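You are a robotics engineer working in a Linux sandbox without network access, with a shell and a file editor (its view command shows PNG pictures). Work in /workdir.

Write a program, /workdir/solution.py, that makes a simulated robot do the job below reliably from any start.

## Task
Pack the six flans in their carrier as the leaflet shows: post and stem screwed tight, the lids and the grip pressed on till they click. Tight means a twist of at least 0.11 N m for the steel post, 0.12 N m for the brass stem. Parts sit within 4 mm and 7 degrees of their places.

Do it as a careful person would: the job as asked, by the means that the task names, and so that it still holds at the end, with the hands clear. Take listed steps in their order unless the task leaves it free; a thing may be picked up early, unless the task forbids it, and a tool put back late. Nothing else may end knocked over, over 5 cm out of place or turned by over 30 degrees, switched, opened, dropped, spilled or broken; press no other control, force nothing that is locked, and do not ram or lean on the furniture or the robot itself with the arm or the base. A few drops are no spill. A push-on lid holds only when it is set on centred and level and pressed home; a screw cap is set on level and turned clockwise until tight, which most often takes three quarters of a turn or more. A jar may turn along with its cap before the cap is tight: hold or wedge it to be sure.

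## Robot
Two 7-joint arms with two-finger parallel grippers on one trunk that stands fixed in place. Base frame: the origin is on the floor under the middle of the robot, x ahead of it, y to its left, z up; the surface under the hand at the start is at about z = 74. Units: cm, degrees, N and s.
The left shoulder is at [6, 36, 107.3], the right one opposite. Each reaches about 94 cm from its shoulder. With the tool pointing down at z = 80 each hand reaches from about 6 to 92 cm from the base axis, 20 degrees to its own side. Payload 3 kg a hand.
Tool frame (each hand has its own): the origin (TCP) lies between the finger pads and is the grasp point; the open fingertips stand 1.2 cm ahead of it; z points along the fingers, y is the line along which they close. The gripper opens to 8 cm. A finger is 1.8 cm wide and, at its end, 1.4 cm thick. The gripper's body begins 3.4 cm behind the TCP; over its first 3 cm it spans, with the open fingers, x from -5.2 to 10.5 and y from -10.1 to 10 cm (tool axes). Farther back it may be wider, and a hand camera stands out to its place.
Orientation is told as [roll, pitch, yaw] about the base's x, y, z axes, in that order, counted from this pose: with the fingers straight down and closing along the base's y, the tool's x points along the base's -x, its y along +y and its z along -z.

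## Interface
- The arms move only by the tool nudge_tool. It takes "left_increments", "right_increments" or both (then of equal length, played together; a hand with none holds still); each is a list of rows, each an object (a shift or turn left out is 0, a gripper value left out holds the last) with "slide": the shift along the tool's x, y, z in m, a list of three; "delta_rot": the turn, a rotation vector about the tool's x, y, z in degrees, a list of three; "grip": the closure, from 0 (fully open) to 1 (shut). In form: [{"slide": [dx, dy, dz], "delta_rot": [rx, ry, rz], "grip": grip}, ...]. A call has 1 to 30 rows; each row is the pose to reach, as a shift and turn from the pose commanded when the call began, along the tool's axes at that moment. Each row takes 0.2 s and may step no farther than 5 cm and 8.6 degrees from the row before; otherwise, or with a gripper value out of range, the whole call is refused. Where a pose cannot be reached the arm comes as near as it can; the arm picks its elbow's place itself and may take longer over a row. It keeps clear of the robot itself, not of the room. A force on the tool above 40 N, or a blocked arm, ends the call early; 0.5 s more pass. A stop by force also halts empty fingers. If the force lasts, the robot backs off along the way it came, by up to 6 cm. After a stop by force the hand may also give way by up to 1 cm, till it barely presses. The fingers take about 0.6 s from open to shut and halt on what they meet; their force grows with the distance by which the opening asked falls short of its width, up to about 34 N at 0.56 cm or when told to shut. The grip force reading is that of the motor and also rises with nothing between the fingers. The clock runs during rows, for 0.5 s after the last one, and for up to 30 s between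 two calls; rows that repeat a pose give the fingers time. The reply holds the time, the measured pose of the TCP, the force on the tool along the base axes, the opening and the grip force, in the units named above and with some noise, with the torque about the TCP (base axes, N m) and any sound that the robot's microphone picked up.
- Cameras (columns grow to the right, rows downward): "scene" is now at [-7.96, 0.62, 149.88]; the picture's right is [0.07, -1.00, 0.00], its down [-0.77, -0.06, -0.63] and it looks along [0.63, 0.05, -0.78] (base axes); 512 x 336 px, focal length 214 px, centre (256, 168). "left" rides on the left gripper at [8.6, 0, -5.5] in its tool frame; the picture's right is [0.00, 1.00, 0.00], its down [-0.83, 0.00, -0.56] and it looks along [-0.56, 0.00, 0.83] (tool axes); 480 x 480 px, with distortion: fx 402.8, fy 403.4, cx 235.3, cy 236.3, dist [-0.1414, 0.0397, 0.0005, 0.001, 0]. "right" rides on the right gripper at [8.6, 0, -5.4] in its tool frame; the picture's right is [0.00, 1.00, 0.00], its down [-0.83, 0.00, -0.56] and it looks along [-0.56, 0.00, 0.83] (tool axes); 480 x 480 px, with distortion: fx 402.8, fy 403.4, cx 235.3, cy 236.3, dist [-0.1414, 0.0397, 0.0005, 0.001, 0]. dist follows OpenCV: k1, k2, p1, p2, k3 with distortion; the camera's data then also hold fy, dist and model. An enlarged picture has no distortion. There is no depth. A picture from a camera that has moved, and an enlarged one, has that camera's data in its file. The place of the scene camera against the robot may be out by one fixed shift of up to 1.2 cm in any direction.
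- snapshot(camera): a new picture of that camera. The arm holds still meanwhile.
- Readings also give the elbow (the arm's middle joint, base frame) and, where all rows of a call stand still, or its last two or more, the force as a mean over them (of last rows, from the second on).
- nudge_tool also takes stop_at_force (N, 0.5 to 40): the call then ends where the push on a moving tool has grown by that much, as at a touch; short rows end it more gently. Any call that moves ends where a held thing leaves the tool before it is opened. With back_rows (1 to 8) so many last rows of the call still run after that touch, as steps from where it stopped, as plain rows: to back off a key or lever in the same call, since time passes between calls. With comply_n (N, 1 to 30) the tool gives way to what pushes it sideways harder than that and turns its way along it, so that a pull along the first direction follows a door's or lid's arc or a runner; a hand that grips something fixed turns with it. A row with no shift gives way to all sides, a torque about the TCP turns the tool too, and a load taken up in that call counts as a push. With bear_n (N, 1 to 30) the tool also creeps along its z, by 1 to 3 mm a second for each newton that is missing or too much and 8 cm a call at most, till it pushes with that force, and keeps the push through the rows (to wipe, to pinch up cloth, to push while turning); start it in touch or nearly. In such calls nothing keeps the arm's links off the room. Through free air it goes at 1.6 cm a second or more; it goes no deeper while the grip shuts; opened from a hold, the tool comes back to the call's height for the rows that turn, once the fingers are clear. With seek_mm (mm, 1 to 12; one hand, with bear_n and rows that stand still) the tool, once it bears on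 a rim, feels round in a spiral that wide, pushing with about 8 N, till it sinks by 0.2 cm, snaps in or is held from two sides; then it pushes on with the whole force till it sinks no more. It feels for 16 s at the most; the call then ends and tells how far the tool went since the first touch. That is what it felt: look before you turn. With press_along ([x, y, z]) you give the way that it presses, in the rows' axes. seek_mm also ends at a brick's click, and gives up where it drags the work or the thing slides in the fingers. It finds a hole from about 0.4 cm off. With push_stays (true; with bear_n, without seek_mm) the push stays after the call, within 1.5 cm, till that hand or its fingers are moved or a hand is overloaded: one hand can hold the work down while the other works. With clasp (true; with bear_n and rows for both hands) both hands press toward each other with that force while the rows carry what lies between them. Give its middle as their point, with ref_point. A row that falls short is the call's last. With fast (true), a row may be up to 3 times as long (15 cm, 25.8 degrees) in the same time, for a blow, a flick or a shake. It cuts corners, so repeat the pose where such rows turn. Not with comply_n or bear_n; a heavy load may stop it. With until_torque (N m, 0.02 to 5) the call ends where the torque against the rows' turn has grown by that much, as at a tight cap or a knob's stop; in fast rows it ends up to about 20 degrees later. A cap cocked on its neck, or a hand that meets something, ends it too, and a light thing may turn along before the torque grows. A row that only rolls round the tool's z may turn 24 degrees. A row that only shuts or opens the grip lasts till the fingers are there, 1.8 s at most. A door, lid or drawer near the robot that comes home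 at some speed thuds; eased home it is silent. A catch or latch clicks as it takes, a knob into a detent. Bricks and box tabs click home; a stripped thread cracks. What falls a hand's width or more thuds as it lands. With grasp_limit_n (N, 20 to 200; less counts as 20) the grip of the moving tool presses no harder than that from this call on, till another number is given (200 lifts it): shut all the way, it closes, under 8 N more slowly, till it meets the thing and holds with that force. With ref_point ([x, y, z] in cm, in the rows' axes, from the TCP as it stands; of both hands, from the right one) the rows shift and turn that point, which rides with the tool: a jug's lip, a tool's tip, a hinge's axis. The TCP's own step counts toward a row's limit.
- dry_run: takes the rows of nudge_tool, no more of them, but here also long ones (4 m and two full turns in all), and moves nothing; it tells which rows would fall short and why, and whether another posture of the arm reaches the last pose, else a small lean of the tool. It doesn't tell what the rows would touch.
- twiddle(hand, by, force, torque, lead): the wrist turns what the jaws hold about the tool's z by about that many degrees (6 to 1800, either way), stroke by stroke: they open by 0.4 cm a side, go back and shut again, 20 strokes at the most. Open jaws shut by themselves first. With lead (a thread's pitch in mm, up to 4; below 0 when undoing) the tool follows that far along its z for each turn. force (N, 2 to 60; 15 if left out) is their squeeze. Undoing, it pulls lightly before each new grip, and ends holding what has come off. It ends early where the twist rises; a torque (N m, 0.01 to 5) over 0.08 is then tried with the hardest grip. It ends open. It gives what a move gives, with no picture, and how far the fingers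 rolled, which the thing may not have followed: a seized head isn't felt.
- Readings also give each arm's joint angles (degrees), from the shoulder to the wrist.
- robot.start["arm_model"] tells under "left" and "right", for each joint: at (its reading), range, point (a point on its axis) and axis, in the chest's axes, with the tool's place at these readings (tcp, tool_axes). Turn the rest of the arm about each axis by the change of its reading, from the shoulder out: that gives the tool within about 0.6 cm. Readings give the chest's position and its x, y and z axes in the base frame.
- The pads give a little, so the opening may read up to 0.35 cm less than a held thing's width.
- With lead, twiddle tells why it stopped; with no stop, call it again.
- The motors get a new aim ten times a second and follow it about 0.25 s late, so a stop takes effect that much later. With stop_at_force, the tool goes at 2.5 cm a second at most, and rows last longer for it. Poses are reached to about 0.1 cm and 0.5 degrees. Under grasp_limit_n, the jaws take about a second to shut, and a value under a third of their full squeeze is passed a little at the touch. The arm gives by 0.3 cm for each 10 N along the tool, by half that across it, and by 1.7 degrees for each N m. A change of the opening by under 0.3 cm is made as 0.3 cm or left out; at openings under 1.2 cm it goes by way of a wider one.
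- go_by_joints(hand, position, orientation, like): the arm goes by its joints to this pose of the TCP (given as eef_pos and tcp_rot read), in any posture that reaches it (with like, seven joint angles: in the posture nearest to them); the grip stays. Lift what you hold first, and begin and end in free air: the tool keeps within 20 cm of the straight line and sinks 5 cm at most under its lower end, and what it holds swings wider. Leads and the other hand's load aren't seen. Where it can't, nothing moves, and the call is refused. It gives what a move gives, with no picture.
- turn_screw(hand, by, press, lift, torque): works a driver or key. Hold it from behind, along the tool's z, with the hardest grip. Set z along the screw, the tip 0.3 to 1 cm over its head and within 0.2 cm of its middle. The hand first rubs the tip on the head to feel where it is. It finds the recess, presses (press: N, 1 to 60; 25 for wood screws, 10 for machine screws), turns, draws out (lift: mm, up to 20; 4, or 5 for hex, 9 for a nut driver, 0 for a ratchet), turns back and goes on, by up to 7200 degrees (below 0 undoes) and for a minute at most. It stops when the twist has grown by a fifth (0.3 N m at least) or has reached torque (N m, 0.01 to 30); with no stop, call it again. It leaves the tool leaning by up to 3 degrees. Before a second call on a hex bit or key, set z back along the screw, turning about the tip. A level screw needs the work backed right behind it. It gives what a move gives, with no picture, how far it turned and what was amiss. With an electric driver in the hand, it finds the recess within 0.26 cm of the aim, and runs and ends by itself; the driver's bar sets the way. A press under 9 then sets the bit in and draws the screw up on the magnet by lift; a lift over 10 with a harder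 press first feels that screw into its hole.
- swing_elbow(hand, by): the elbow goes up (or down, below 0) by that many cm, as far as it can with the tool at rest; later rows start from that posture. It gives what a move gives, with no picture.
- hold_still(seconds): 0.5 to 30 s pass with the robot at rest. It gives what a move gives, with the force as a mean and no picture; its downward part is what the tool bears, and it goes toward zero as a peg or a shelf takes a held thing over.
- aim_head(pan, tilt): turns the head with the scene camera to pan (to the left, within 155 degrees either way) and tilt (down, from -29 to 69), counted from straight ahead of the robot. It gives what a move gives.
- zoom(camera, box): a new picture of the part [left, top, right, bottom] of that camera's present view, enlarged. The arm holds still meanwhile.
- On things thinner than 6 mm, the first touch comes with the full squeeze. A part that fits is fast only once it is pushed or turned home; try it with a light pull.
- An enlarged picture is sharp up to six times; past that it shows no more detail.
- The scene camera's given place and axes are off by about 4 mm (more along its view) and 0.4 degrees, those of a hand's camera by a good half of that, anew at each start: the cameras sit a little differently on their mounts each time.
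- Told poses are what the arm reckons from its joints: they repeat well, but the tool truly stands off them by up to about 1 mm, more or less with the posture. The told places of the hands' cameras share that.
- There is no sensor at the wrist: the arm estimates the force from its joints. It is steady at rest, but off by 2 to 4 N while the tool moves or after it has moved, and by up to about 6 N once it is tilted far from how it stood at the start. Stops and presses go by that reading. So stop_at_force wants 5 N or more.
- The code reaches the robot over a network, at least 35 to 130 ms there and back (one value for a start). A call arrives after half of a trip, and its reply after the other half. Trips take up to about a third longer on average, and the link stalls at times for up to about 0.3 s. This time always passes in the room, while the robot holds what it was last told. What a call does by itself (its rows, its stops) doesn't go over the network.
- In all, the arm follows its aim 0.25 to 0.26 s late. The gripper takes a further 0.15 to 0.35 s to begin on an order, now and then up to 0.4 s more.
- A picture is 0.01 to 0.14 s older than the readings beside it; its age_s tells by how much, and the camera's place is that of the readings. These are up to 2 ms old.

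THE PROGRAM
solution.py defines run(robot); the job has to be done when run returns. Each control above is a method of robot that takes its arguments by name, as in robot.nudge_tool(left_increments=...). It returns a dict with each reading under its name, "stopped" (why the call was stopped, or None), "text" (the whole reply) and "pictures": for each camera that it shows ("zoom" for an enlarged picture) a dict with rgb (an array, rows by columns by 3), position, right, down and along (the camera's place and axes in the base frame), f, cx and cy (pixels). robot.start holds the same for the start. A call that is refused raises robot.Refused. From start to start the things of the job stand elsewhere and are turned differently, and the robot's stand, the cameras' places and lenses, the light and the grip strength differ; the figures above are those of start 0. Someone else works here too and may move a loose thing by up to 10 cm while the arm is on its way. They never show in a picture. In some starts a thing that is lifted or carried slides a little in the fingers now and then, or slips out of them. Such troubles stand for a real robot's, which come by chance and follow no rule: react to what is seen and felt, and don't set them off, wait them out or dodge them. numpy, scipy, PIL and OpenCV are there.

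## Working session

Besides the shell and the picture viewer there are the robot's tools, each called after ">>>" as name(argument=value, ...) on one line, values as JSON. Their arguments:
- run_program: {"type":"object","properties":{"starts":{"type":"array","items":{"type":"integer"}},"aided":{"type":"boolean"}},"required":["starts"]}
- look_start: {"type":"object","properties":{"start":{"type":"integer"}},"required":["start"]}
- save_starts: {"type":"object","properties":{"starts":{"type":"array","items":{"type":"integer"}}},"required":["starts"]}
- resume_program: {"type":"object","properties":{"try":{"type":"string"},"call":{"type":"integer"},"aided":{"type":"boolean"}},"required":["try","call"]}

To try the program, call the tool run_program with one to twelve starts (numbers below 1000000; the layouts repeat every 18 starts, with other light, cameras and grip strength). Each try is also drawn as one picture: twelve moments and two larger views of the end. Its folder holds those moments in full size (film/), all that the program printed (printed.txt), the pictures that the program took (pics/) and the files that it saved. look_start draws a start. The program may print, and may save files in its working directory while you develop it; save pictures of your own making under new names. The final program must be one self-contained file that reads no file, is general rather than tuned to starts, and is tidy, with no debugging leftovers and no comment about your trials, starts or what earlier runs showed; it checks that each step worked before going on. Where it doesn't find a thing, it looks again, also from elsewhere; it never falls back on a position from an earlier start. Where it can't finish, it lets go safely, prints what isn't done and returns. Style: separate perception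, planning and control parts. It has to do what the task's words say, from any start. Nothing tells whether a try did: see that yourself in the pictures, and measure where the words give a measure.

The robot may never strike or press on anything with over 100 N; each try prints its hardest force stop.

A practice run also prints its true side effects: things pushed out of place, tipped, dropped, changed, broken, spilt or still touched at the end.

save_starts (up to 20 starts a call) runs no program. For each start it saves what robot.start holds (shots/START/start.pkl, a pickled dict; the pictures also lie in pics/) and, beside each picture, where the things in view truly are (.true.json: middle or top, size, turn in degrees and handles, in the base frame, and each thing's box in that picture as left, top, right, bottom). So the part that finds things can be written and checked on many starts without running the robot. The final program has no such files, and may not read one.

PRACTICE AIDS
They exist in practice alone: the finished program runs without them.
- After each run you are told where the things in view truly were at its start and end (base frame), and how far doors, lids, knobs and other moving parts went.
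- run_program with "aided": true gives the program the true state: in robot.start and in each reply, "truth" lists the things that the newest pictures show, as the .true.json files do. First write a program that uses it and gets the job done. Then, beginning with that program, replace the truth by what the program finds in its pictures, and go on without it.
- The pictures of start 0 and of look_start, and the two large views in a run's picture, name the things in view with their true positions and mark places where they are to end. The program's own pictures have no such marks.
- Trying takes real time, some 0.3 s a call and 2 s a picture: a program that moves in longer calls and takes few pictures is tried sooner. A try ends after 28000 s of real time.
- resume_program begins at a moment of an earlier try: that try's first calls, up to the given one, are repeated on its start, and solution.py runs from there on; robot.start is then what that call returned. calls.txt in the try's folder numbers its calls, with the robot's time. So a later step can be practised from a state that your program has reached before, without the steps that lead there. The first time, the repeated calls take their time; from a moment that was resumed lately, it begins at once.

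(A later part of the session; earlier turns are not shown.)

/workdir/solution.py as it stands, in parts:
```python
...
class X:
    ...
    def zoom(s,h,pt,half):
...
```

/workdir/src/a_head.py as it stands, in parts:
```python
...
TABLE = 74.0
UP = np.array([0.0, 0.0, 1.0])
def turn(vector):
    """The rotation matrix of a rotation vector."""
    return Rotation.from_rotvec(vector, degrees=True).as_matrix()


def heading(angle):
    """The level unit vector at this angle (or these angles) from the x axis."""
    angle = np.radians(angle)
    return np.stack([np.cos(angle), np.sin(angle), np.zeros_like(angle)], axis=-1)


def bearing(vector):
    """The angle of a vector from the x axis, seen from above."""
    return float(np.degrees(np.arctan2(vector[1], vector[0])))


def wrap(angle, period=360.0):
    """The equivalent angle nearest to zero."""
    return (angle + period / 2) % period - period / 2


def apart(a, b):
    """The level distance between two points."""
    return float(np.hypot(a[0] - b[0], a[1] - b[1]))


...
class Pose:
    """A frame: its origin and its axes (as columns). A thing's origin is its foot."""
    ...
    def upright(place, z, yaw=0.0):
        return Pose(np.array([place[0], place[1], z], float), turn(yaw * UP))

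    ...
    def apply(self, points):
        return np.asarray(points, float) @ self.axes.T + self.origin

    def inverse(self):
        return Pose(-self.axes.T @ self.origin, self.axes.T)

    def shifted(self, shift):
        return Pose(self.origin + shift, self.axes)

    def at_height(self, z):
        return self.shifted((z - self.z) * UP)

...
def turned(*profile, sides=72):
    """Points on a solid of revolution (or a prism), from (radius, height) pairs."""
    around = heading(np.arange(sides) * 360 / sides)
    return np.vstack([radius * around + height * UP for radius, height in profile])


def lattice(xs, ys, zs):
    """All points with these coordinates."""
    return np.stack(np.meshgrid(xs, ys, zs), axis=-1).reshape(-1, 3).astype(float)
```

```bash
cd /workdir && cp src/b_see.py dev/b_see_old.py && cat > src/b_parts.py <<'E'
# ---------------------------------------------------------------------------
# The parts of the carrier
# ---------------------------------------------------------------------------

@dataclass(eq=False)
class Shape:
    """A convex shape, and the mix of log colours that is higher inside it than around it."""
    points: np.ndarray
    colour: tuple
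    contrast: float

    def at(self, offset):
        return Shape(self.points + offset, self.colour, self.contrast)


@dataclass(eq=False)
class Part:
    """A kind of part. Heights count from its foot."""
    name: str
    shape: Shape
    redness: tuple      # range of log(red / green) inside the shape
    yellowness: tuple   # range of log(green / blue)
    solids: tuple       # (radius, height) of the cylinders that enclose it
    grasp: float        # height at which the pads take it
    width: float        # its width there
    opening: float      # opening of the fingers on their way round it
    entry: float        # how far above its place it begins to meet its seat
    squeeze: float = 200.0

    @property
    def height(self):
        return max(height for _, height in self.solids)


@dataclass(eq=False)
class Slot:
    """The place of a part's foot, in the frame of the base or of the tier on its post."""
    part: Part
    offset: np.ndarray
    on_tier: bool = False


LEAFLET_SLOPE = np.array([np.sin(np.radians(30)), 0.0, np.cos(np.radians(30))])
LEAFLET_WIDTH, LEAFLET_HEIGHT = 42.0, 30.0
LEAFLET = Shape(np.array([up * LEAFLET_SLOPE + [0, side * LEAFLET_WIDTH / 2, 0]
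                          for up in (0, LEAFLET_HEIGHT) for side in (-1, 1)]), (1.5, 0, -0.5), 0.2)
HOLDER = Shape(lattice([-5.55, 5.55], [-2.38, 2.38], [0, 2.0]), (0, -1, 0), 0.2)
SOCKET = np.array([3.2, 0.0, 0.5])
DISC = Shape(turned((8.88, 0.0), (8.88, 0.4)), (1, -1, 0), 0.4)
RING = (Shape(turned((2.48, 1.2)), (-1, 0, 0), 0.2), Shape(turned((2.9, 1.2)), (1, 0, 0), 0.2))
RING_PLACES = 5.67 * heading(np.array([0.0, 120.0, 240.0]))
FEET = 0.8

MOULD = Part("flan mould", Shape(turned((2.66, 4.62)), (1, 0, -1), 0.3), (0.3, 1.25), (0.5, 3.0),
             ((2.85, 4.6),), grasp=3.6, width=5.6, opening=8.0, entry=1.2, squeeze=20.0)
LID = Part("lid", Shape(turned((3.22, 0.0), (3.22, 0.87)), (0.5, 0.5, 0), 0.1), (-0.2, 0.35), (-0.2, 0.5),
           ((3.2, 0.87), (0.8, 2.3)), grasp=2.22, width=1.5, opening=4.0, entry=0.6)
POST = Part("steel post", Shape(turned((0.924, 0.0), (0.924, 6.8), sides=6), (0, 1, 0), 0.2), (-1, 1), (-1, 1),
            ((0.95, 6.8), (0.4, 10.3)), grasp=7.0, width=1.6, opening=3.6, entry=1.2)
TIER = Part("upper tier", DISC, (0.8, 4.0), (-0.5, 0.7),
            ((8.9, 1.55), (1.2, 2.4)), grasp=2.85, width=2.4, opening=4.0, entry=3.5)
STEM = Part("brass stem", Shape(turned((0.87, 1.5), (0.87, 6.2), (0.4, 7.3)), (0.5, 0.5, -1), 0.3),
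            (0.0, 0.85), (0.5, 3.0), ((0.95, 6.2), (0.4, 7.3)), grasp=5.5, width=1.6, opening=3.6, entry=1.1)
GRIP = Part("wooden grip",
            Shape(turned((1.3, 0.0), (1.62, 0.8), (1.78, 2.1), (1.6, 2.7), (0.9, 3.2)), (1, -1, 0), 0.25),
            (0.3, 1.15), (0.2, 1.1), ((1.8, 3.2),), grasp=2.1, width=3.55, opening=5.6, entry=1.1)

SLOTS = ([Slot(MOULD, ring + 1.2 * UP) for ring in RING_PLACES]
         + [Slot(LID, ring + 5.2 * UP) for ring in RING_PLACES]
         + [Slot(POST, 1.6 * UP), Slot(TIER, 8.4 * UP)]
         + [Slot(MOULD, ring + 0.4 * UP, on_tier=True) for ring in RING_PLACES]
         + [Slot(LID, ring + 4.4 * UP, on_tier=True) for ring in RING_PLACES]
         + [Slot(STEM, 2.4 * UP, on_tier=True), Slot(GRIP, 8.6 * UP, on_tier=True)])


@dataclass(eq=False)
class Thing:
    """A part that stands on the table or in the holder."""
    part: Part
    pose: Pose


@dataclass
class World:
    """What is known of the table."""
    leaflet: Pose = None
    holder: Pose = None
    base: Pose = None
    tier: Pose = None   # set once the tier is on the post
    loose: list = field(default_factory=list)
    packed: list = field(default_factory=list)

    @property
    def deck(self):
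        """The level of the carrier that is being filled."""
        return self.tier or self.base

    def home(self, slot):
        deck = self.tier if slot.on_tier else self.base
        place = deck.apply(slot.offset)
        return Pose.upright(place, place[2], deck.yaw)

    def carrier_solids(self):
        """Upright cylinders (x, y, radius, top) that enclose the carrier as it stands."""
        x, y, z = self.base.origin
        solids = [(x, y, 8.9, z + 2.4), (x, y, 0.4, z + 2.8)]
        for slot in self.packed:
            x, y, z = self.home(slot).origin
            solids += [(x, y, radius, z + height) for radius, height in slot.part.solids]
        return solids

    def obstacles(self, without=None):
        solids = self.carrier_solids()
        for thing in self.loose:
            x, y, z = thing.pose.origin
            solids += [(x, y, radius, z + height) for radius, height in thing.part.solids
                       if thing is not without]
        if self.holder:
            solids += [(x, y, 3.2, z) for x, y, z in self.holder.apply(lattice([-3.2, 0, 3.2], [0], [2.0]))]
        return Obstacles(np.array(solids), self.leaflet)

    def in_plain_sight(self, camera, point):
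        """Whether neither the leaflet nor the carrier stands between the two."""
        ray = point + np.linspace(0, 1, 150)[:, None] * (camera - point)
        solids = self.carrier_solids() if self.base else np.zeros((0, 4))
        return Obstacles(np.array(solids), self.leaflet).clearance(ray) > 0


@dataclass
class Obstacles:
    """The table, the leaflet with its stand, and upright cylinders."""
    cylinders: np.ndarray
    leaflet: Pose

    def gaps(self, points):
        """The gap to each obstacle. Heights are better known than places, so they count more."""
        x, y, radius, top = self.cylinders.T
        beside = np.hypot(points[:, :1] - x, points[:, 1:2] - y) - radius
        to_cylinders = np.maximum(beside, 2.5 * (points[:, 2:] - top)).min(axis=0)
        local = self.leaflet.inverse().apply(points)
        to_leaflet = np.max([local @ np.cross(LEAFLET_SLOPE, [0, 1, 0]),
                             np.abs(local[:, 1]) - LEAFLET_WIDTH / 2,
                             local[:, 2] - LEAFLET_HEIGHT * LEAFLET_SLOPE[2]], axis=0).min()
        return np.append(to_cylinders, [to_leaflet - 0.5, 2.5 * (points[:, 2].min() - TABLE)])

    def clearance(self, points):
        return float(self.gaps(points).min())


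class Mishap(Exception):
    """A step went otherwise than planned."""


E
cat > src/c_see.py <<'E'
# ---------------------------------------------------------------------------
# Perception: outlines in pictures
# ---------------------------------------------------------------------------

class View:
    """A picture with its camera. The correction is a shift and a turn in camera axes."""

    def __init__(self, picture, correction):
        self.picture = picture
        told = np.array([picture["right"], picture["down"], picture["along"]], float).T
        self.position = np.asarray(picture["position"], float) + told @ correction[:3]
        self.axes = told @ turn(correction[3:])
        self.focal = np.array([picture["f"], picture.get("fy", picture["f"])])
        self.centre = np.array([picture["cx"], picture["cy"]]) - 0.5
        self.distortion = picture.get("dist", np.zeros(5))
        self.size = np.array(np.shape(picture["rgb"])[1::-1])
        self.channels = {}

    def slopes(self, points):
        local = (np.asarray(points, float) - self.position) @ self.axes
        return np.clip(local[..., :2] / np.maximum(local[..., 2:], 0.5), -9, 9)

    def project(self, points):
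        x, y = np.moveaxis(self.slopes(points), -1, 0)
        k1, k2, p1, p2, k3 = self.distortion
        rr = x * x + y * y
        gain = 1 + rr * (k1 + rr * (k2 + rr * k3))
        bent = np.stack([x * gain + 2 * p1 * x * y + p2 * (rr + 2 * x * x),
                         y * gain + 2 * p2 * x * y + p1 * (rr + 2 * y * y)], axis=-1)
        return bent * self.focal + self.centre

    def pixel_size(self, point):
        return max(5.0, float((point - self.position) @ self.axes[:, 2])) / self.focal[0]

    def shows(self, pixels):
        return np.all((pixels > 2) & (pixels < self.size - 3), axis=-1)

    @cached_property
    def log_colour(self):
        """Logarithms of the colours: their differences hardly depend on the light."""
        rgb = np.asarray(self.picture["rgb"], np.float32)
        return np.log(cv2.GaussianBlur(rgb, (0, 0), 0.7) + 12)

    def channel(self, colour, blur=0.0):
        key = (colour, round(blur, 1))
        if key not in self.channels:
            image = self.log_colour @ np.array(colour, np.float32)
            self.channels[key] = cv2.GaussianBlur(image, (0, 0), blur) if blur else image
        return self.channels[key]


@dataclass
class Fit:
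    """Shapes laid on a picture, with the outline points that edges bear out."""
    pose: Pose
    support: np.ndarray     # for each shape, the share of its outline that is borne out
    points: np.ndarray
    edges: np.ndarray
    normals: np.ndarray


def sample(image, pixels):
    """The values of a one-channel image at (column, row) places."""
    return ndimage.map_coordinates(image, [pixels[..., 1], pixels[..., 0]], order=1, mode="nearest")


def outline(view, shape, pose, count):
    """Evenly spread points of a shape's outline, and their outward normals in the picture."""
    flat = view.slopes(pose.apply(shape.points))
    hull = cv2.convexHull((1000 * flat).astype(np.float32), returnPoints=False)[:, 0]
    loop = np.append(hull, hull[0])
    way = np.append(0, np.cumsum(np.linalg.norm(np.diff(flat[loop], axis=0), axis=1)))

    def along(offset):
        stations = (np.arange(count) + offset) / count * way[-1]
        return np.stack([np.interp(stations, way, c) for c in shape.points[loop].T], axis=1)

    tangents = view.project(pose.apply(along(0.8))) - view.project(pose.apply(along(0.2)))
    normals = tangents[:, ::-1] * [1, -1]
    return along(0.5), normals / (np.linalg.norm(normals, axis=1, keepdims=True) + 1e-9)


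def match(view, shapes, pose, shifts, slack):
    """For each shift of the pose, how well the outlines lie on edges, give or take slack (cm)."""
    width = max(1.5, 0.8 * slack / view.pixel_size(pose.origin))
    scores = []
    for shape in shapes:
        image = view.channel(shape.colour, 0.5 * width)
        points, normals = outline(view, shape, pose, 36)
        pixels = view.project(pose.apply(points) + shifts[..., None, :])
        drop = sample(image, pixels - width * normals) - sample(image, pixels + width * normals)
        scores.append(np.mean(np.tanh(drop / shape.contrast) * view.shows(pixels), axis=-1))
    return np.mean(scores, axis=0)


def scan(view, shapes, pose, reach, step):
    """The (score, pose) pairs within reach in x and y at which the outlines match, best first."""
    xs, ys = (np.arange(-int(r / step), int(r / step) + 1) * step for r in np.broadcast_to(reach, 2))
    shifts = lattice(xs, ys, [0]).reshape(len(ys), len(xs), 3)
    scores = match(view, shapes, pose, shifts, step)
    peaks = (scores == ndimage.maximum_filter(scores, size=5)) & (scores > 0.12)
    order = np.argsort(-scores[peaks])[:40]
    return [(score, pose.shifted(shift)) for score, shift in zip(scores[peaks][order], shifts[peaks][order])]


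def nearest_edges(view, shape, pose, reach):
    """Outline points, their normals, the best edge within reach pixels of each, and its strength."""
    points, normals = outline(view, shape, pose, 120)
    pixels = view.project(pose.apply(points))
    offsets = np.arange(-2 * int(reach + 4), 2 * int(reach + 4) + 1) / 2
    lines = pixels[:, None] + offsets[:, None] * normals[:, None]
    across = normals[:, None, ::-1] * [1, -1]
    image = view.channel(shape.colour)
    profiles = np.mean([sample(image, lines + side * across) for side in (-1, 0, 1)], axis=0)
    drops = -8 * ndimage.gaussian_filter1d(profiles, 1.5, axis=1, order=1) / shape.contrast
    crest = (drops >= ndimage.maximum_filter1d(drops, 3, axis=1)) & (np.abs(offsets) <= reach)
    merit = np.maximum(drops, 0) * crest * view.shows(lines)
    best = np.clip(np.argmax(merit * np.exp(-(offsets / reach) ** 2), axis=1), 1, len(offsets) - 2)
    rows = np.arange(len(pixels))
    before, top, after = (drops[rows, best + k] for k in (-1, 0, 1))
    fine = np.clip((after - before) / (4 * top - 2 * before - 2 * after + 1e-9), -1, 1) / 2
    return points, normals, pixels + (offsets[best] + fine)[:, None] * normals, merit[rows, best]


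def refine(view, shapes, place, play, reach):
    """Fits outlines to the picture's edges, starting up to reach (cm) off.

    place(values) gives the pose for the free values; play tells how far each of
    them may be expected to lie from zero. Blur may swell each outline a little.
    """
    free = len(play)
    play = np.append(play, np.full(len(shapes), 0.5))
    values = np.zeros(len(play))
    pixel = view.pixel_size(place(values[:free]).origin)
    for span in np.geomspace(max(3.0, reach / pixel), 3.0, 5):
        pose = place(values[:free])
        found = [nearest_edges(view, shape, pose, span) for shape in shapes]
        points, normals, edges, strength = (np.array(item) for item in zip(*found))

        def misses(trial):
            pixels = view.project(place(trial[:free]).apply(points))
            return (np.sum((edges - pixels) * normals, axis=-1) - trial[free:, None]).ravel()

        slope = (misses(values) - [misses(values + 0.01 * unit) for unit in np.eye(len(play))]) / 0.01
        for _ in range(4):
            miss = misses(values)
            weighted = slope * np.tanh(strength.ravel()) ** 2 / (1 + (2.5 * miss / span) ** 2) ** 2
            values = values + np.linalg.solve(weighted @ slope.T + np.diag(4 / play ** 2),
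                                              weighted @ miss - 4 * values / play ** 2)
    good = (np.abs(misses(values)).reshape(strength.shape) < max(1.5, 0.08 / pixel)) & (strength > 0.5)
    return Fit(place(values[:free]), good.mean(axis=1), points[good], edges[good], normals[good])


def refine_standing(view, shapes, pose, reach, yaw=0.01, tilt=0.01):
    """Fits shapes whose height is known; yaw and tilt tell how freely they may turn."""
    def place(values):
        return Pose(pose.origin + [values[0], values[1], 0], turn(values[2:]) @ pose.axes)
    return refine(view, shapes, place, [2.0, 2.0, tilt, tilt, yaw], reach)


def best_of(fits, least):
    """The fit with the most support, if it has at least that much."""
    best = max(fits, key=lambda fit: fit.support.mean(), default=None)
    return best if best and best.support.mean() >= least else None


# ---------------------------------------------------------------------------
# Perception: the things of the job
# ---------------------------------------------------------------------------

def has_colour_of(view, part, pose):
    rim = view.project(pose.apply(outline(view, part.shape, pose, 24)[0]))
    inside = rim.mean(axis=0) + np.multiply.outer([0.2, 0.45, 0.7], rim - rim.mean(axis=0))
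    tests = (((1, -1, 0), part.redness), ((0, 1, -1), part.yellowness))
    return all(low < np.median(sample(view.channel(colour), inside)) < high for colour, (low, high) in tests)


def find_parts(view, world, part, around, reach):
    """The poses of such parts standing within reach of a pose, clearest first."""
    step = 0.4 if np.max(reach) > 8 else 0.2
    found = []
    for score, pose in scan(view, [part.shape], around, reach, step):
        middle = pose.origin + part.height / 2 * UP
        if score > 0.45 and has_colour_of(view, part, pose) and world.in_plain_sight(view.position, middle):
            fit = refine_standing(view, [part.shape], pose, 1.25 * step)
            if score + fit.support[0] > (1.0 if part is TIER else 1.25):
                found.append((score + fit.support[0], fit.pose))
    return spread_out([pose for _, pose in sorted(found, key=lambda item: -item[0])], part)


def spread_out(poses, part):
    """Leaves out each pose that overlaps an earlier one."""
    kept = []
    for pose in poses:
        if all(apart(pose.origin, other.origin) > 1.5 * part.solids[0][0] for other in kept):
            kept.append(pose)
    return kept


def find_leaflet(view):
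    guesses = [guess for yaw in range(-24, 25, 3)
               for guess in scan(view, [LEAFLET], Pose.upright((82, 0), TABLE, yaw), (16, 26), 0.5)[:3]]
    guesses.sort(key=lambda guess: -guess[0])
    fit = best_of([refine_standing(view, [LEAFLET], pose, 1.0, yaw=10) for _, pose in guesses[:12]], 0.3)
    return fit and fit.pose


def find_base(view, world, around, reach):
    """The empty base: the red disc with a steel washer, not a red hub, in its middle."""
    for disc in find_parts(view, world, TIER, around.at_height(TABLE + FEET), reach):
        washer = view.project(disc.apply(turned((0.3, 0.8), (0.7, 0.8), sides=12)))
        if np.median(sample(view.channel((1, -1, 0)), washer)) < 0.7:
            return disc.at_height(TABLE)
    return None


def find_holder(view, stem):
    """The holder, from the brass stem in its socket. Its x axis points from the post to the stem."""
    guesses = []
    for yaw in range(0, 360, 5):
        pose = Pose.upright(stem.origin, TABLE, yaw).shifted(-SOCKET[0] * heading(yaw))
        guesses += scan(view, [HOLDER], pose, 0.3, 0.25)[:1]
    guesses.sort(key=lambda guess: -guess[0])
    fit = best_of([refine_standing(view, [HOLDER], pose, 0.3, yaw=10) for _, pose in guesses[:3]], 0.4)
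    return fit and fit.pose


def deck_shapes(world):
    """What shows of the carrier from above: a disc, and a ring, mould or lid at each place."""
    floor = 0.0 if world.tier else FEET
    shapes = [DISC.at(floor * UP)]
    for ring in RING_PLACES:
        stack = [slot for slot in world.packed
                 if slot.on_tier == bool(world.tier) and apart(slot.offset, ring) < 1]
        if stack:
            shapes.append(stack[-1].part.shape.at(stack[-1].offset))
        else:
            shapes += [shape.at(ring + (floor + 0.4) * UP) for shape in RING]
    return shapes


def find_deck(view, world):
    """The pose of the carrier's open level: near its last one, or else moved and turned."""
    shapes = deck_shapes(world)
    last = Pose.upright(world.deck.origin, world.deck.z, world.deck.yaw)

    def fitted(pose):
        return refine_standing(view, shapes, pose, 0.5, yaw=5, tilt=2.0 if world.tier else 0.01)

    fits = [fitted(last)]
    if not best_of(fits, 0.45):
        for _, disc in scan(view, shapes[:1], last, 12.0, 0.3)[:2]:
            turns = [Pose.upright(disc.origin, disc.z, last.yaw + by) for by in range(-60, 61, 3)]
            fits.append(fitted(max(turns, key=lambda pose: match(view, shapes[1:], pose, np.zeros(3), 0.2))))
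    fit = best_of(fits, 0.3)
    return fit and fit.pose


def calibrate(pictures, base):
    """A hand camera's correction, from pictures of the base taken from several sides."""
    disc = DISC.at(FEET * UP)
    correction = np.zeros(6)
    for _ in range(3):
        views = [View(picture, correction) for picture in pictures]
        fits = [refine_standing(view, [disc], base, 0.9) for view in views]

        def misses(values):
            foot = [values[6], values[7], TABLE]
            along = [np.sum((fit.edges - View(picture, values[:6]).project(fit.points + foot)) * fit.normals, axis=1)
                     for picture, fit in zip(pictures, fits)]
            return np.concatenate([np.concatenate(along) - values[8], 12 * values[:6], 6 * values[8:]])

        solved = least_squares(misses, np.r_[correction, base.origin[:2], 0.0]).x
        correction, base = solved[:6], Pose.upright(solved[6:8], TABLE)
    if min(fit.support[0] for fit in fits) < 0.35 or max(apart(f.pose.origin, base.origin) for f in fits) > 0.15:
        raise Mishap("the pictures of the base don't agree")
    return correction


E
cat > src/d_plan.py <<'E'
# ---------------------------------------------------------------------------
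# Planning
# ---------------------------------------------------------------------------
# A hand's frame lies at the TCP with z up through the wrist, y along the
# closing of the fingers and the camera on its -x side.

SIDES = {"left": 1, "right": -1}
WRIST = 20.7
WRIST_OFFSET = 8.8
WRIST_REACH = (23.5, 70.3)
WRIST_TURN = 140.0
STANDOFF = 7.0
ROOM = 3.0


@dataclass
class Load:
    """A thing in the fingers, and its pose in the hand's frame."""
    thing: Thing
    hold: Pose


def shoulder(side):
    return np.array([6.0, 36.0 * SIDES[side], 107.3])


def rest_pose(side):
    return Pose.upright((45.0, 52.0 * SIDES[side]), 103.0)


def middle_yaw(side, place):
    """The hand's yaw over a place when its last joint is in the middle of its range."""
    return bearing(place - shoulder(side)) - 45 * SIDES[side]


def hand_pose(place, yaw, pitch=0.0):
    return Pose(np.array(place, float), turn(yaw * UP) @ turn([0, pitch, 0]))


def stance(side, pose):
    """A hand pose as x, y, z, yaw, pitch, the yaw counted the way that the wrist can turn."""
    middle = middle_yaw(side, pose.origin)
    pitch = -np.degrees(np.arcsin(pose.axes[2, 0]))
    return np.r_[pose.origin, middle + wrap(pose.yaw - middle), pitch]


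def straight_path(side, start, goal, pace):
    """Hand poses from start to goal, at most pace (cm) and 8 degrees apart."""
    first, last = stance(side, start), stance(side, goal)
    change = last - first
    count = int(np.ceil(max(np.linalg.norm(change[:3]) / pace, np.linalg.norm(change[3:]) / 7.5, 1)))
    return [hand_pose(s[:3], s[3], s[4]) for s in np.linspace(first, last, count + 1)[1:]]


def overreach(side, pose):
    """By how much the wrist would be too far from the shoulder, or too near."""
    axis = pose.axes[:, 2]
    arm = pose.origin + WRIST * axis - shoulder(side)
    length = np.hypot(np.linalg.norm(np.cross(arm, axis)) - WRIST_OFFSET, arm @ axis)
    return max(WRIST_REACH[0] - length, length - WRIST_REACH[1], 0.0)


def wrist_turn(side, pose):
    return abs(wrap(pose.yaw - middle_yaw(side, pose.origin)))


def hand_points(opening, load=None):
    """Points on the fingers, the gripper, its camera, the wrist and the load."""
    fingers = [lattice([-0.9, 0, 0.9], np.outer([-1, 1], opening / 2 + np.array(spread)).ravel(), [z])
               for z, spread in ((-1.2, (0, 1.4)), (0.9, (0, 1.4)), (2.1, (1.2, 2.7)), (3.3, (2.5, 4.2)))]
    body = lattice([-2.7, 0, 2.7], np.linspace(-10.2, 10.2, 11), [3.4, 8.0])
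    box = lattice([5.2], [-3, 0, 3], [4.5, 8.0])
    camera = lattice([-5.0, -8.0, -11.7], [-1.5, 1.5], [4.7, 9.0])
    points = fingers + [body, box, camera, turned((6.0, 12.0), (6.0, 20.0), sides=8)]
    if load:
        radius = load.thing.part.solids[0][0]
        points.append(load.hold.apply(turned((radius, 0.0), (radius / 2, 0.0), sides=16)))
    return np.vstack(points)


def crowding(obstacles, points, poses):
    """A cost that grows as the points, at any of these poses, come near the obstacles."""
    gaps = obstacles.gaps(np.vstack([pose.apply(points) for pose in poses]))
    return float(np.sum(np.maximum(ROOM - gaps, 0) ** 2) + 1000 * np.sum(np.maximum(-gaps, 0)))


def backed_off(pose, distance):
    return pose.shifted(distance * pose.axes[:, 2])


def standoff(part):
    """How far from its grasp the hand sees the whole part."""
    return STANDOFF + (4.0 if part is TIER else 0.0)


def grasps(world, thing, side):
    """(cost, hand pose) for the ways in which that hand can take a thing, leaning only if it must."""
    part, obstacles = thing.part, world.obstacles(without=thing)
    points = hand_points(part.opening)
    place = thing.pose.origin + part.grasp * UP
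    screwed = part in (POST, STEM)
    yaws = thing.pose.yaw + np.arange(0, 360, 60 if screwed or part is TIER else 15)
    across = max(0.0, -SIDES[side] * place[1])
    options = []
    for lean in (0,) if screwed else (0, 7, 14, 21, 28):
        for pose in (hand_pose(place, yaw, pitch) for yaw in yaws for pitch in {-lean, lean}):
            way = [backed_off(pose, distance) for distance in (0.0, standoff(part) / 2, standoff(part))]
            if across < 32 and wrist_turn(side, pose) < WRIST_TURN and not any(overreach(side, p) for p in way):
                cost = crowding(obstacles, points, way) + 0.4 * lean + 0.2 * across
                options.append((cost + (wrist_turn(side, pose) / 100) ** 2, pose))
        if options and min(cost for cost, _ in options) < 0.4 * lean + 0.2 * across + 3:
            break
    return options


def choose_grasp(world, things, busy_side):
    """The easiest of these things to take: the thing, the hand and the hand's pose."""
    options = [(cost + 2 * (side != busy_side), thing, side, pose)
               for thing in things for side in SIDES for cost, pose in grasps(world, thing, side)]
    best = min(options, key=lambda option: option[0], default=None)
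    if not best or best[0] > 200:
        raise Mishap(f"no hand can get at the {things[0].part.name}")
    return best[1:]


def choose_placing(world, side, hand, load, home, opening):
    """The yaw, counted from that of home, at which the load is best set down there."""
    obstacles, points = world.obstacles(), hand_points(opening)

    def cost(yaw):
        pose = placing_pose(load, home, yaw)
        swing = abs(stance(side, pose)[3] - stance(side, hand)[3])
        strain = overreach(side, pose) + max(0.0, wrist_turn(side, pose) - WRIST_TURN)
        return crowding(obstacles, points, [pose]) + 100 * strain + swing / 90

    return min(range(0, 360, 120 if load.thing.part is TIER else 10), key=cost)


def placing_pose(load, home, yaw):
    return home @ Pose(np.zeros(3), turn(yaw * UP)) @ load.hold.inverse()


def clear_height(obstacles, points, pose):
    """The pose, raised as far as it takes to leave room under the points."""
    for _ in range(30):
        if obstacles.clearance(pose.apply(points)) >= ROOM:
            break
        pose = pose.shifted(0.5 * UP)
    return pose


def choose_route(obstacles, points, side, start, goal):
    """Corners of a way up, across and down: as low as there is room, and bent if need be."""
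    middle = (stance(side, start) + stance(side, goal)) / 2
    best = (np.inf, None)
    for rise in np.arange(0.0, 25.0, 1.0):
        z = max(start.z, goal.z) + rise
        for bend in (0.0, -10.0, 10.0, -22.0):
            effort = 0.25 * rise + 0.15 * abs(bend)
            if effort >= best[0]:
                continue
            detour = [hand_pose([middle[0] + bend, middle[1], z], *middle[3:])] if bend else []
            corners = [start.at_height(z), *detour, goal.at_height(z)]
            way = corners[:1] + [pose for a, b in zip(corners, corners[1:]) for pose in straight_path(side, a, b, 2.5)]
            cost = effort + 3 * crowding(obstacles, points, way) + 20 * max(overreach(side, p) for p in way)
            if cost < best[0]:
                best = (cost, corners + [goal])
    return best[1]


E
cat > src/e_ctrl.py <<'E'
# ---------------------------------------------------------------------------
# Control
# ---------------------------------------------------------------------------

TO_TOOL = np.array([-1.0, 1.0, -1.0])   # from the hand's frame to the robot's tool frame
THREAD_PITCH_MM = 1.25
TIGHT = 0.22
PRESSES = (12, 17, 22, 26, 30)


class Cameras:
    """Takes pictures, each with the correction found for its camera."""

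    def __init__(self, robot):
        self.robot = robot
        self.corrections = {name: np.zeros(6) for name in ("scene", *SIDES)}

    def look(self, camera):
        return View(self.robot.snapshot(camera=camera)["pictures"][camera], self.corrections[camera])

    def enlarge(self, wide, points):
        """An enlarged scene picture of the part of the wide one that shows these points."""
        pixels = np.clip(wide.project(points), 0, wide.size)
        box = [int(value) for value in (*pixels.min(axis=0), *pixels.max(axis=0))]
        return View(self.robot.zoom(camera="scene", box=box)["pictures"]["zoom"], self.corrections["scene"])


class Arm:
    """One arm with its gripper. Both arms share the newest readings."""

    def __init__(self, robot, side, readings):
        self.robot, self.side, self.readings = robot, side, readings
        self.load = None

    @property
    def pose(self):
        axes = Rotation.from_euler("xyz", self.readings[f"{self.side}_tcp_rot"], degrees=True).as_matrix()
        return Pose(np.array(self.readings[f"{self.side}_eef_pos"], float), axes)

    @property
    def opening(self):
        return self.readings[f"{self.side}_gripper_width"]

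    @property
    def points(self):
        return hand_points(self.opening, self.load)

    def grips(self, part):
        return abs(self.opening - part.width) < 0.25 + 0.12 * part.width

    def send(self, rows, **options):
        reply = self.robot.nudge_tool(**{f"{self.side}_increments": rows}, **options)
        self.readings.update(reply)
        if self.load and not self.grips(self.load.thing.part):
            name, self.load = self.load.thing.part.name, None
            raise Mishap(f"the {name} slipped out of the fingers")
        return reply

    def move(self, goal, pace, **options):
        """Moves straight toward a pose. Returns why it was stopped, or None."""
        for _ in range(4):
            back = self.pose.inverse()
            steps = [back @ pose for pose in straight_path(self.side, self.pose, goal, pace)]
            rows = [{"slide": (TO_TOOL * step.origin / 100).tolist(),
                     "delta_rot": (TO_TOOL * Rotation.from_matrix(step.axes).as_rotvec(degrees=True)).tolist()}
                    for step in steps[:30]]
            stopped = self.send(rows, **options)["stopped"]
            if stopped or len(steps) <= 30:
                break
        return stopped

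    def miss(self, goal):
        """How far the fingers, or a point 7 cm from them, are from where the goal has them."""
        marks = np.vstack([np.zeros(3), 7 * np.eye(3)])
        return float(np.linalg.norm(self.pose.apply(marks) - goal.apply(marks), axis=1).max())

    def reach(self, goal, pace=4.0, within=0.5):
        """Goes to a pose through free air."""
        for _ in range(3):
            if self.miss(goal) > within:
                stopped = self.move(goal, pace)
                if stopped:
                    raise Mishap(f"the {self.side} arm was stopped: {stopped}")
        if self.miss(goal) > within + 0.5:
            raise Mishap(f"the {self.side} arm fell short of its aim")

    def feel_toward(self, goal, pace, force=5.0):
        """Moves slowly toward a pose. Returns whether it met something on the way."""
        return bool(self.move(goal, pace, stop_at_force=force))

    def open(self, opening):
        self.load = None
        if abs(self.opening - opening) > 0.25:
            self.send([{"grip": float(np.clip(1 - opening / 8, 0, 1))}])

    def close_on(self, thing):
        self.send([{"grip": 1.0}], grasp_limit_n=thing.part.squeeze)
        if not self.grips(thing.part):
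            raise Mishap(f"the fingers missed the {thing.part.name}")
        hold = self.pose.inverse() @ thing.pose
        self.load = Load(thing, Pose(hold.origin * [1, 0, 1], hold.axes))

    def press(self, force, **options):
        """Pushes straight down. Returns whether something clicked."""
        down = (TO_TOOL * (-UP @ self.pose.axes)).tolist()
        if self.pose.tilt > 3:
            options["press_along"] = down
        return heard_click(self.send([{}] * 6, bear_n=force, **options))

    def screw_down(self):
        """Turns the load clockwise and lets go of it. Returns whether it came tight."""
        self.load = None
        for _ in range(3):
            reply = self.robot.twiddle(hand=self.side, by=1800, force=20, torque=TIGHT, lead=THREAD_PITCH_MM)
            self.readings.update(reply)
            if reply["stopped"]:
                return "torque asked" in reply["stopped"]
        return False


def heard_click(reply):
    sounds = [line for line in reply["text"].splitlines() if "heard" in line]
    return any(word in line for line in sounds for word in ("snap", "click"))


E
cat > src/f_job.py <<'E'
# ---------------------------------------------------------------------------
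# The job
# ---------------------------------------------------------------------------

QUARTERS = [Pose.upright((x, y), TABLE) for x in (41, 79) for y in (33, -33)]
QUARTER_REACH = (21, 35)


class Job:
    def __init__(self, robot):
        self.robot = robot
        self.cameras = Cameras(robot)
        readings = dict(robot.start)
        self.arms = {side: Arm(robot, side, readings) for side in SIDES}
        self.arm = self.arms["right"]
        self.world = World()

    # -- getting about

    def travel(self, goal, within=0.5):
        arm = self.arm
        route = choose_route(self.world.obstacles(), arm.points, arm.side, arm.pose, goal)
        for corner in route:
            arm.reach(corner, 3.0 if arm.load else 4.0)
        arm.reach(goal, within=within)

    def use(self, side):
        """Hands the work to that arm; the other one goes to rest."""
        if side != self.arm.side:
            self.travel(rest_pose(self.arm.side))
            self.arm = self.arms[side]

    # -- looking

    def survey_fixtures(self):
        world, wide = self.world, self.cameras.look("scene")
        world.leaflet = find_leaflet(self.cameras.enlarge(wide, lattice([68, 104], [-45, 45], [TABLE, 102])))
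        view = self.cameras.enlarge(wide, lattice([32, 100], [-42, 42], [TABLE]))
        world.base = find_base(view, world, Pose.upright((62, 0), TABLE), (30, 45))

    def survey_parts(self):
        world, wide = self.world, self.cameras.look("scene")
        views = [self.cameras.enlarge(wide, quarter.apply(lattice([-24, 24], [-38, 38], [0, 6]))) for quarter in QUARTERS]
        wanted = [slot.part for slot in SLOTS if slot not in world.packed]
        world.loose = []
        for part in (TIER, MOULD, LID, GRIP, STEM):
            if part not in wanted:
                continue
            poses = [pose for view, quarter in zip(views, QUARTERS)
                     for pose in find_parts(view, world, part, quarter.shifted(SOCKET[2] * UP * (part is STEM)), QUARTER_REACH)]
            poses = [pose for pose in poses
                     if all(apart(pose.origin, t.pose.origin) > t.part.solids[0][0] + part.solids[0][0] - 0.5 for t in world.loose)]
            poses = spread_out(poses, part)
            print(part.name, len(poses), wanted.count(part))
            if part is STEM:
                for pose in poses:
                    view = min(zip(views, QUARTERS), key=lambda item: apart(item[1].origin, pose.origin))[0]
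                    holder = find_holder(view, pose)
                    if holder:
                        self.set_holder(holder)
                        break
            else:
                world.loose += [Thing(part, pose) for pose in poses]

    def set_holder(self, holder):
        world = self.world
        world.holder = holder
        for part, socket in ((STEM, SOCKET), (POST, SOCKET * [-1, 1, 1])):
            if all(slot.part is not part for slot in world.packed):
                things = [thing for thing in world.loose if thing.part is part]
                if things:
                    things[0].pose = holder @ Pose(socket)
                else:
                    world.loose.append(Thing(part, holder @ Pose(socket)))

    def calibrate_hand(self, side):
        self.use(side)
        world, pictures = self.world, []
        middle = middle_yaw(side, world.base.origin)
        for swing in (110, 0, -110):
            for _ in range(3):
                self.travel(hand_pose(world.base.origin + 14 * UP, middle + SIDES[side] * swing))
                view = self.cameras.look(side)
                deck = find_deck(view, world)
                if not deck:
                    raise Mishap("the base isn't in view")
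                world.base = deck
                if apart(deck.origin, self.arm.pose.origin) < 2.5:
                    break
            pictures.append(view.picture)
        self.cameras.corrections[side] = calibrate(pictures, Pose.upright(world.base.origin, TABLE))
        world.base = find_deck(View(view.picture, self.cameras.corrections[side]), world)

    def sight_deck(self, height, axes=None):
        """Looks down on the carrier and notes where it stands. Returns the view."""
        world, arm = self.world, self.arm
        for _ in range(3):
            over = Pose(world.deck.origin + height * UP, arm.pose.axes if axes is None else axes)
            over = hand_pose(over.origin, *stance(arm.side, over)[3:])
            self.travel(clear_height(world.obstacles(), arm.points, over))
            view = self.cameras.look(arm.side)
            deck = find_deck(view, world)
            if not deck:
                height += 5
                continue
            moved = apart(deck.origin, world.deck.origin)
            if world.tier:
                world.tier = deck
                world.base = Pose.upright(deck.origin, TABLE, world.base.yaw)
            else:
                world.base = deck
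            if moved < 2:
                return view
        raise Mishap("the carrier isn't in view")

    # -- the steps

    def pick(self, part):
        world = self.world
        things = [thing for thing in world.loose if thing.part is part]
        if not things:
            raise Mishap(f"no {part.name} is in sight")
        for _ in range(4):
            thing, side, grasp = choose_grasp(world, things, self.arm.side)
            things = [thing]
            self.use(side)
            arm = self.arm
            arm.open(part.opening)
            self.travel(backed_off(grasp, standoff(part)))
            view = self.cameras.look(side)
            before = thing.pose
            self.sight_thing(view, thing)
            turned_by = wrap(thing.pose.yaw - before.yaw)
            if apart(before.origin, thing.pose.origin) < 1.2 and abs(turned_by) < 6:
                break
        else:
            raise Mishap(f"the {part.name} doesn't stay put")
        grasp = Pose(thing.pose.origin + part.grasp * UP, turn(turned_by * UP) @ grasp.axes)
        grasp = grasp.shifted(0.8 * np.sin(np.radians(grasp.tilt)) * UP * (part in (LID, TIER)))
        arm.reach(backed_off(grasp, part.height - part.grasp + 2.0), pace=2.5, within=0.1)
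        if arm.feel_toward(grasp, 0.5, force=6.0) and arm.miss(grasp) > 0.3:
            raise Mishap(f"the fingers met something on their way to the {part.name}")
        arm.close_on(thing)
        world.loose.remove(thing)
        arm.reach(grasp.shifted(2.5 * UP), pace=1.0)

    def sight_thing(self, view, thing):
        world, part = self.world, thing.part
        if part in (POST, STEM):
            stems = find_parts(view, world, STEM, world.holder @ Pose(SOCKET), 4.0)
            holder = stems and find_holder(view, stems[0])
            if not holder:
                raise Mishap("the holder isn't where it was")
            self.set_holder(holder)
            return
        poses = find_parts(view, world, part, thing.pose, 4.0)
        if not poses:
            raise Mishap(f"the {part.name} isn't where it was")
        thing.pose = poses[0]
        if part is TIER:
            deck = find_deck(view, World(base=thing.pose.shifted(-FEET * UP)))
            if not deck:
                raise Mishap("the tier's rings don't show")
            thing.pose = deck.shifted(FEET * UP)

    def seat(self, slot):
        world, arm, part = self.world, self.arm, slot.part
        release = min(part.opening, part.width + 1.3)
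        yaw = choose_placing(world, arm.side, arm.pose, arm.load, world.home(slot), release)
        if part is not TIER:
            self.sight_deck(13.0, placing_pose(arm.load, world.home(slot), yaw).axes)
        goal = placing_pose(arm.load, world.home(slot), yaw)
        goal = hand_pose(goal.origin, *stance(arm.side, goal)[3:])
        self.travel(goal.shifted((part.entry + 0.7) * UP), within=0.07)
        self.cameras.look(arm.side)
        arm.feel_toward(goal.shifted(-0.6 * UP), 0.25)
        clicked = heard_click(arm.readings)
        gap = arm.pose.z - goal.z
        print(part.name, 'gap', round(gap, 2))
        if gap > {MOULD: 0.6, LID: 0.45, POST: 0.85, STEM: 0.8, TIER: 0.5, GRIP: 0.9}[part]:
            clicked |= arm.press(9, seek_mm=4)
            print(' after seek', round(arm.pose.z - goal.z, 2))
        if part in (LID, GRIP):
            clicked = clicked or any(arm.press(force, comply_n=2) for force in PRESSES)
            print(' clicked', clicked, round(arm.pose.z - goal.z, 2))
        if part in (POST, STEM):
            print(' tight', arm.screw_down(), round(arm.pose.z - goal.z, 2))
        arm.open(release)
        world.packed.append(slot)
        if part is TIER:
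            world.tier = world.home(slot)
        here = stance(arm.side, arm.pose)
        arm.reach(hand_pose([here[0], here[1], world.home(slot).z + part.height + 2.5], *here[3:]), pace=2.0)

    def verify(self, slot):
        world, arm = self.world, self.arm
        middle = middle_yaw(arm.side, world.deck.origin)
        yaw = middle + np.clip(wrap(arm.pose.yaw - middle), -120, 120)
        view = self.sight_deck(17.0, turn(yaw * UP))
        home = world.home(slot)
        fit = refine_standing(view, [slot.part.shape], home, 0.5)
        print(' verify', fit.support.round(2), (fit.pose.origin - home.origin)[:2].round(2), 'deck', world.deck.origin.round(2), round(world.deck.yaw, 1), round(world.deck.tilt, 1))

    def recover(self):
        arm = self.arm
        if arm.load:
            raise RuntimeError('holding')
        arm.open(max(arm.opening, 4.0) if arm.opening < 0.8 else min(8.0, arm.opening + 1.0))
        here = stance(arm.side, arm.pose)
        arm.move(hand_pose(here[:3] + 5 * UP, *here[3:]), 2.0)
        self.travel(rest_pose(arm.side))
        self.survey_parts()

    def prepare(self):
        for side, arm in self.arms.items():
            arm.reach(rest_pose(side))
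        self.robot.aim_head(pan=0, tilt=48)
        self.survey_fixtures()
        self.survey_parts()
        world = self.world
        seen = world.base.origin
        for side in SIDES:
            self.calibrate_hand(side)
        shift = world.base.origin - seen
        print('scene shift', shift.round(2), self.cameras.corrections)
        self.cameras.corrections["scene"][:3] = shift @ self.cameras.look("scene").axes
        world.leaflet, world.holder = world.leaflet.shifted(shift), world.holder.shifted(shift)
        for thing in world.loose:
            thing.pose = thing.pose.shifted(shift)

    def run(self):
        self.prepare()
        for slot in SLOTS:
            for attempt in range(3):
                try:
                    self.pick(slot.part)
                    self.seat(slot)
                    self.verify(slot)
                    break
                except Mishap as mishap:
                    print("MISHAP", mishap)
                    self.recover()
                    if slot in self.world.packed:
                        break
            else:
                print("Not done")
                return


def run(robot):
    Job(robot).run()
E
cat > dev/log.py <<'E'


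# ---- development wrapper
import builtins, traceback, pickle as _pk, time as _time
_run = run
class _Spy:
    def __init__(s, robot):
        s._r = robot; s.start = robot.start; s.Refused = robot.Refused; s.n = 0; s.f = open('trace.txt', 'w'); s.log = []
        s.T = robot.start.get('truth'); s.read = dict(robot.start); s.t = 0; s.rel = None
    def __getattr__(s, name):
        fn = getattr(s._r, name)
        def call(**kw):
            r = fn(**kw); s.n += 1; s.read.update(r)
            side = kw.get('hand') or ('left' if 'left_increments' in kw else 'right' if 'right_increments' in kw else None)
            rows = kw.get(f'{side}_increments')
            opts = {k: (np.round(v, 2).tolist() if isinstance(v, list) else v) for k, v in kw.items() if 'increments' not in k and k != 'hand'}
            line = f"{s.n} t{s.read['time']} {name.replace('nudge_tool','n')} {opts or ''}"
            if side:
                g = lambda k: s.read[f'{side}_{k}']
                line += f" {side[0].upper()} {len(rows) if rows else ''}{'g' if rows and 'grip' in rows[0] else ''} p{g('eef_pos')} r{g('tcp_rot')} F{g('wrist_force')} w{g('gripper_width')}"
                extra = [l[:170] for l in r['text'].split('\n') if l.strip() and not l.startswith(('time', 'left_', 'right_', 'chest', 'head ', 'left joints', 'right joints'))]
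                if extra: line += ' | ' + ' | '.join(extra)
            T = r.get('truth'); ev = ''
            if T and s.T:
                held = None
                if side and s.read[f'{side}_grasp_force'] > 8:
                    H = Pose(np.array(g('eef_pos')), Rotation.from_euler('xyz', g('tcp_rot'), degrees=True).as_matrix())
                    t = min(T, key=lambda t: np.linalg.norm(H.apply([0, 0, -1.3]) - t['centre']))
                    rel = H.inverse().apply(t['centre'])
                    if np.linalg.norm(rel) < 4.5:
                        held = t; line += f" HELD {t['name'].split()[-1]} {rel.round(2)} tilt{t['tilt']}"
                        now = np.r_[rel, abs(t['tilt'] - H.tilt) / 10]
                        if s.rel is not None and np.abs(now - s.rel).max() > 0.22: ev += f" SLID {t['name']} {s.rel.round(2)} -> {now.round(2)}"
                        s.rel = now
                if side and held is None: s.rel = None
                for t in T:
                    same = [np.linalg.norm(np.subtract(t['centre'], o['centre'])) for o in s.T if o['name'] == t['name']]
                    if t is not held and same and min(same) > 0.45: ev += f" MOVED {t['name']} by>={min(same):.1f} to {t['centre']} yaw{t['yaw']} tilt{t['tilt']}"
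                s.T = T
            s.f.write(line + ev + '\n'); s.f.flush()
            if ev: builtins.print(f"[{s.n} t{s.read['time']}]" + ev)
            if r.get('pictures'):
                job = _jobs[-1]
                s.log.append(dict(n=s.n, name=name, camera=kw.get('camera'), truth=T, pic=list(r['pictures'].values())[0], cor={k: v.copy() for k, v in job.cameras.corrections.items()},
                    read={k: v for k, v in s.read.items() if k.startswith(('left_', 'right_'))}, stack=[f.name for f in traceback.extract_stack()[-7:-1]],
                    packed=[SLOTS.index(x) for x in job.world.packed], poses={k: (getattr(job.world, k).origin, getattr(job.world, k).axes) for k in ('leaflet', 'holder', 'base', 'tier') if getattr(job.world, k)},
                    loose=[(t.part.name, t.pose.origin, t.pose.axes) for t in job.world.loose],
                    load=job.arm.load and (job.arm.load.thing.part.name, job.arm.load.hold.origin, job.arm.load.hold.axes), side=job.arm.side))
            return r
        return call
_jobs = []
_init = Job.__init__
def _init2(self, robot): _jobs.append(self); _init(self, robot)
Job.__init__ = _init2
def run(robot):
    global print
    np.set_printoptions(suppress=True, precision=2, linewidth=200)
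    spy = _Spy(robot)
    def print(*a):
        text = ' '.join(map(str, a)); spy.f.write('## ' + text + '\n'); spy.f.flush()
        if text[:1].isupper(): builtins.print(f'[{spy.n}]', text)
    try: _run(spy)
    except Exception: builtins.print(traceback.format_exc()[-900:])
    builtins.print('packed', len(_jobs[-1].world.packed), 'cpu', round(_time.process_time()))
    _pk.dump(spy.log, open('log.pkl', 'wb')); _pk.dump(spy.T, open('end.pkl', 'wb'))
E
cat > build.sh <<'E'
#!/bin/sh
cd /workdir; cat src/a_head.py src/b_parts.py src/c_see.py src/d_plan.py src/e_ctrl.py src/f_job.py > dev/sol.py
if [ "$1" = final ]; then cp dev/sol.py solution.py; else cat dev/sol.py dev/log.py $1 > solution.py; fi
python -c "import ast;ast.parse(open('solution.py').read())"
E
chmod +x build.sh; rm src/b_see.py; ./build.sh
cat > dev/t5.py <<'E'
import sys,glob,pickle,time; sys.path.insert(0,'dev')
from sol import *
np.set_printoptions(suppress=True,precision=1,linewidth=200)
class Cam:
    def __init__(s,L): s.q=[L[5],L[0],*L[1:5]]
    def look(s,c): return None
    def enlarge(s,w,p): return View(s.q.pop(0)['pic'],np.zeros(6))
import sol,builtins
for f in sorted(glob.glob('runs/011_*/log.pkl')):
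    L=pickle.load(open(f,'rb')); j=Job.__new__(Job); j.world=World(); j.cameras=Cam(L); t=time.time()
    out=[]; sol.print=lambda *a: out.append(a[1])
    j.survey_fixtures(); j.survey_parts(); w=j.world
    shift=np.array(L[0]['truth'][0]['centre'])-w.base.origin; shift[2]=0
    print(f,out,w.leaflet.origin,shift,round(time.time()-t,1))
    w.leaflet,w.holder,w.base=w.leaflet.shifted(shift),w.holder.shifted(shift),w.base.shifted(shift)
    for th in w.loose: th.pose=th.pose.shifted(shift)
    side='right'; t=time.time(); s=''
    for slot in SLOTS:
        th,side,g=choose_grasp(w,[x for x in w.loose if x.part is slot.part],side)
        gaps=w.obstacles(without=th).gaps(g.apply(hand_points(th.part.opening)))
        w.loose.remove(th); load=Load(th,g.inverse()@th.pose); rel=min(th.part.opening,th.part.width+1.3)
        yaw=choose_placing(w,side,g,load,w.home(slot),rel); goal=placing_pose(load,w.home(slot),yaw)
        r=choose_route(w.obstacles(),hand_points(th.part.width,load),side,g.shifted(2.5*UP),goal.shifted(2*UP))
        s+=f" {th.part.name.split()[-1][:2]}{side[0].upper()}:{g.tilt:.0f}°,{gaps[:-1].min():.1f}/{w.obstacles().clearance(goal.apply(hand_points(rel))):.1f},z{r[0].z:.0f}{'b' if len(r)>3 else ''}"
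        w.packed.append(slot)
        if slot.part is TIER: w.tier=w.home(slot)
    print(s,round(time.time()-t,1))
E
python dev/t5.py
```

```text
runs/011_start20/log.pkl [1, 6, 6, 1, 2] [81.   7.4 74. ] [ 0.1 -1.2  0. ] 3.9Traceback (most recent call last):
  File "/workdir/dev/t5.py", line 19, in <module>
    th,side,g=choose_grasp(w,[x for x in w.loose if x.part is slot.part],side)
              ~~~~~~~~~~~~^^^^^^^^^^^^^^^^^^^^^^^^^^^^^^^^^^^^^^^^^^^^^^^^^^^^
  File "/workdir/dev/sol.py", line 655, in choose_grasp
    raise Mishap(f"no hand can get at the {things[0].part.name}")
sol.Mishap: no hand can get at the steel post
```

```bash
cd /workdir && sed -i 's/^    side=.right.; t=time.time(); s=..$/    side="right"; t=time.time(); s=""\n    for th in w.loose:\n        d=min(apart(x["centre"],th.pose.origin) for x in L[0]["truth"] if th.part.name.split()[-1] in x["name"])\n        if d>0.7: print("   off",th.part.name,th.pose.origin,round(d,1))/' dev/t5.py && python dev/t5.py 2>&1 | head; wc -l dev/sol.py
```

```text
runs/011_start20/log.pkl [1, 6, 6, 1, 2] [81.   7.4 74. ] [ 0.1 -1.2  0. ] 3.8
   off lid [ 66.1 -32.8  74. ] 49.0
   off brass stem [74.6 67.5 74.5] 85.9
   off steel post [79.5 71.6 74.5] 83.7
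Traceback (most recent call last):
  File "/workdir/dev/t5.py", line 22, in <module>
    th,side,g=choose_grasp(w,[x for x in w.loose if x.part is slot.part],side)
              ~~~~~~~~~~~~^^^^^^^^^^^^^^^^^^^^^^^^^^^^^^^^^^^^^^^^^^^^^^^^^^^^
  File "/workdir/dev/sol.py", line 655, in choose_grasp
    raise Mishap(f"no hand can get at the {things[0].part.name}")
1079 dev/sol.py
```

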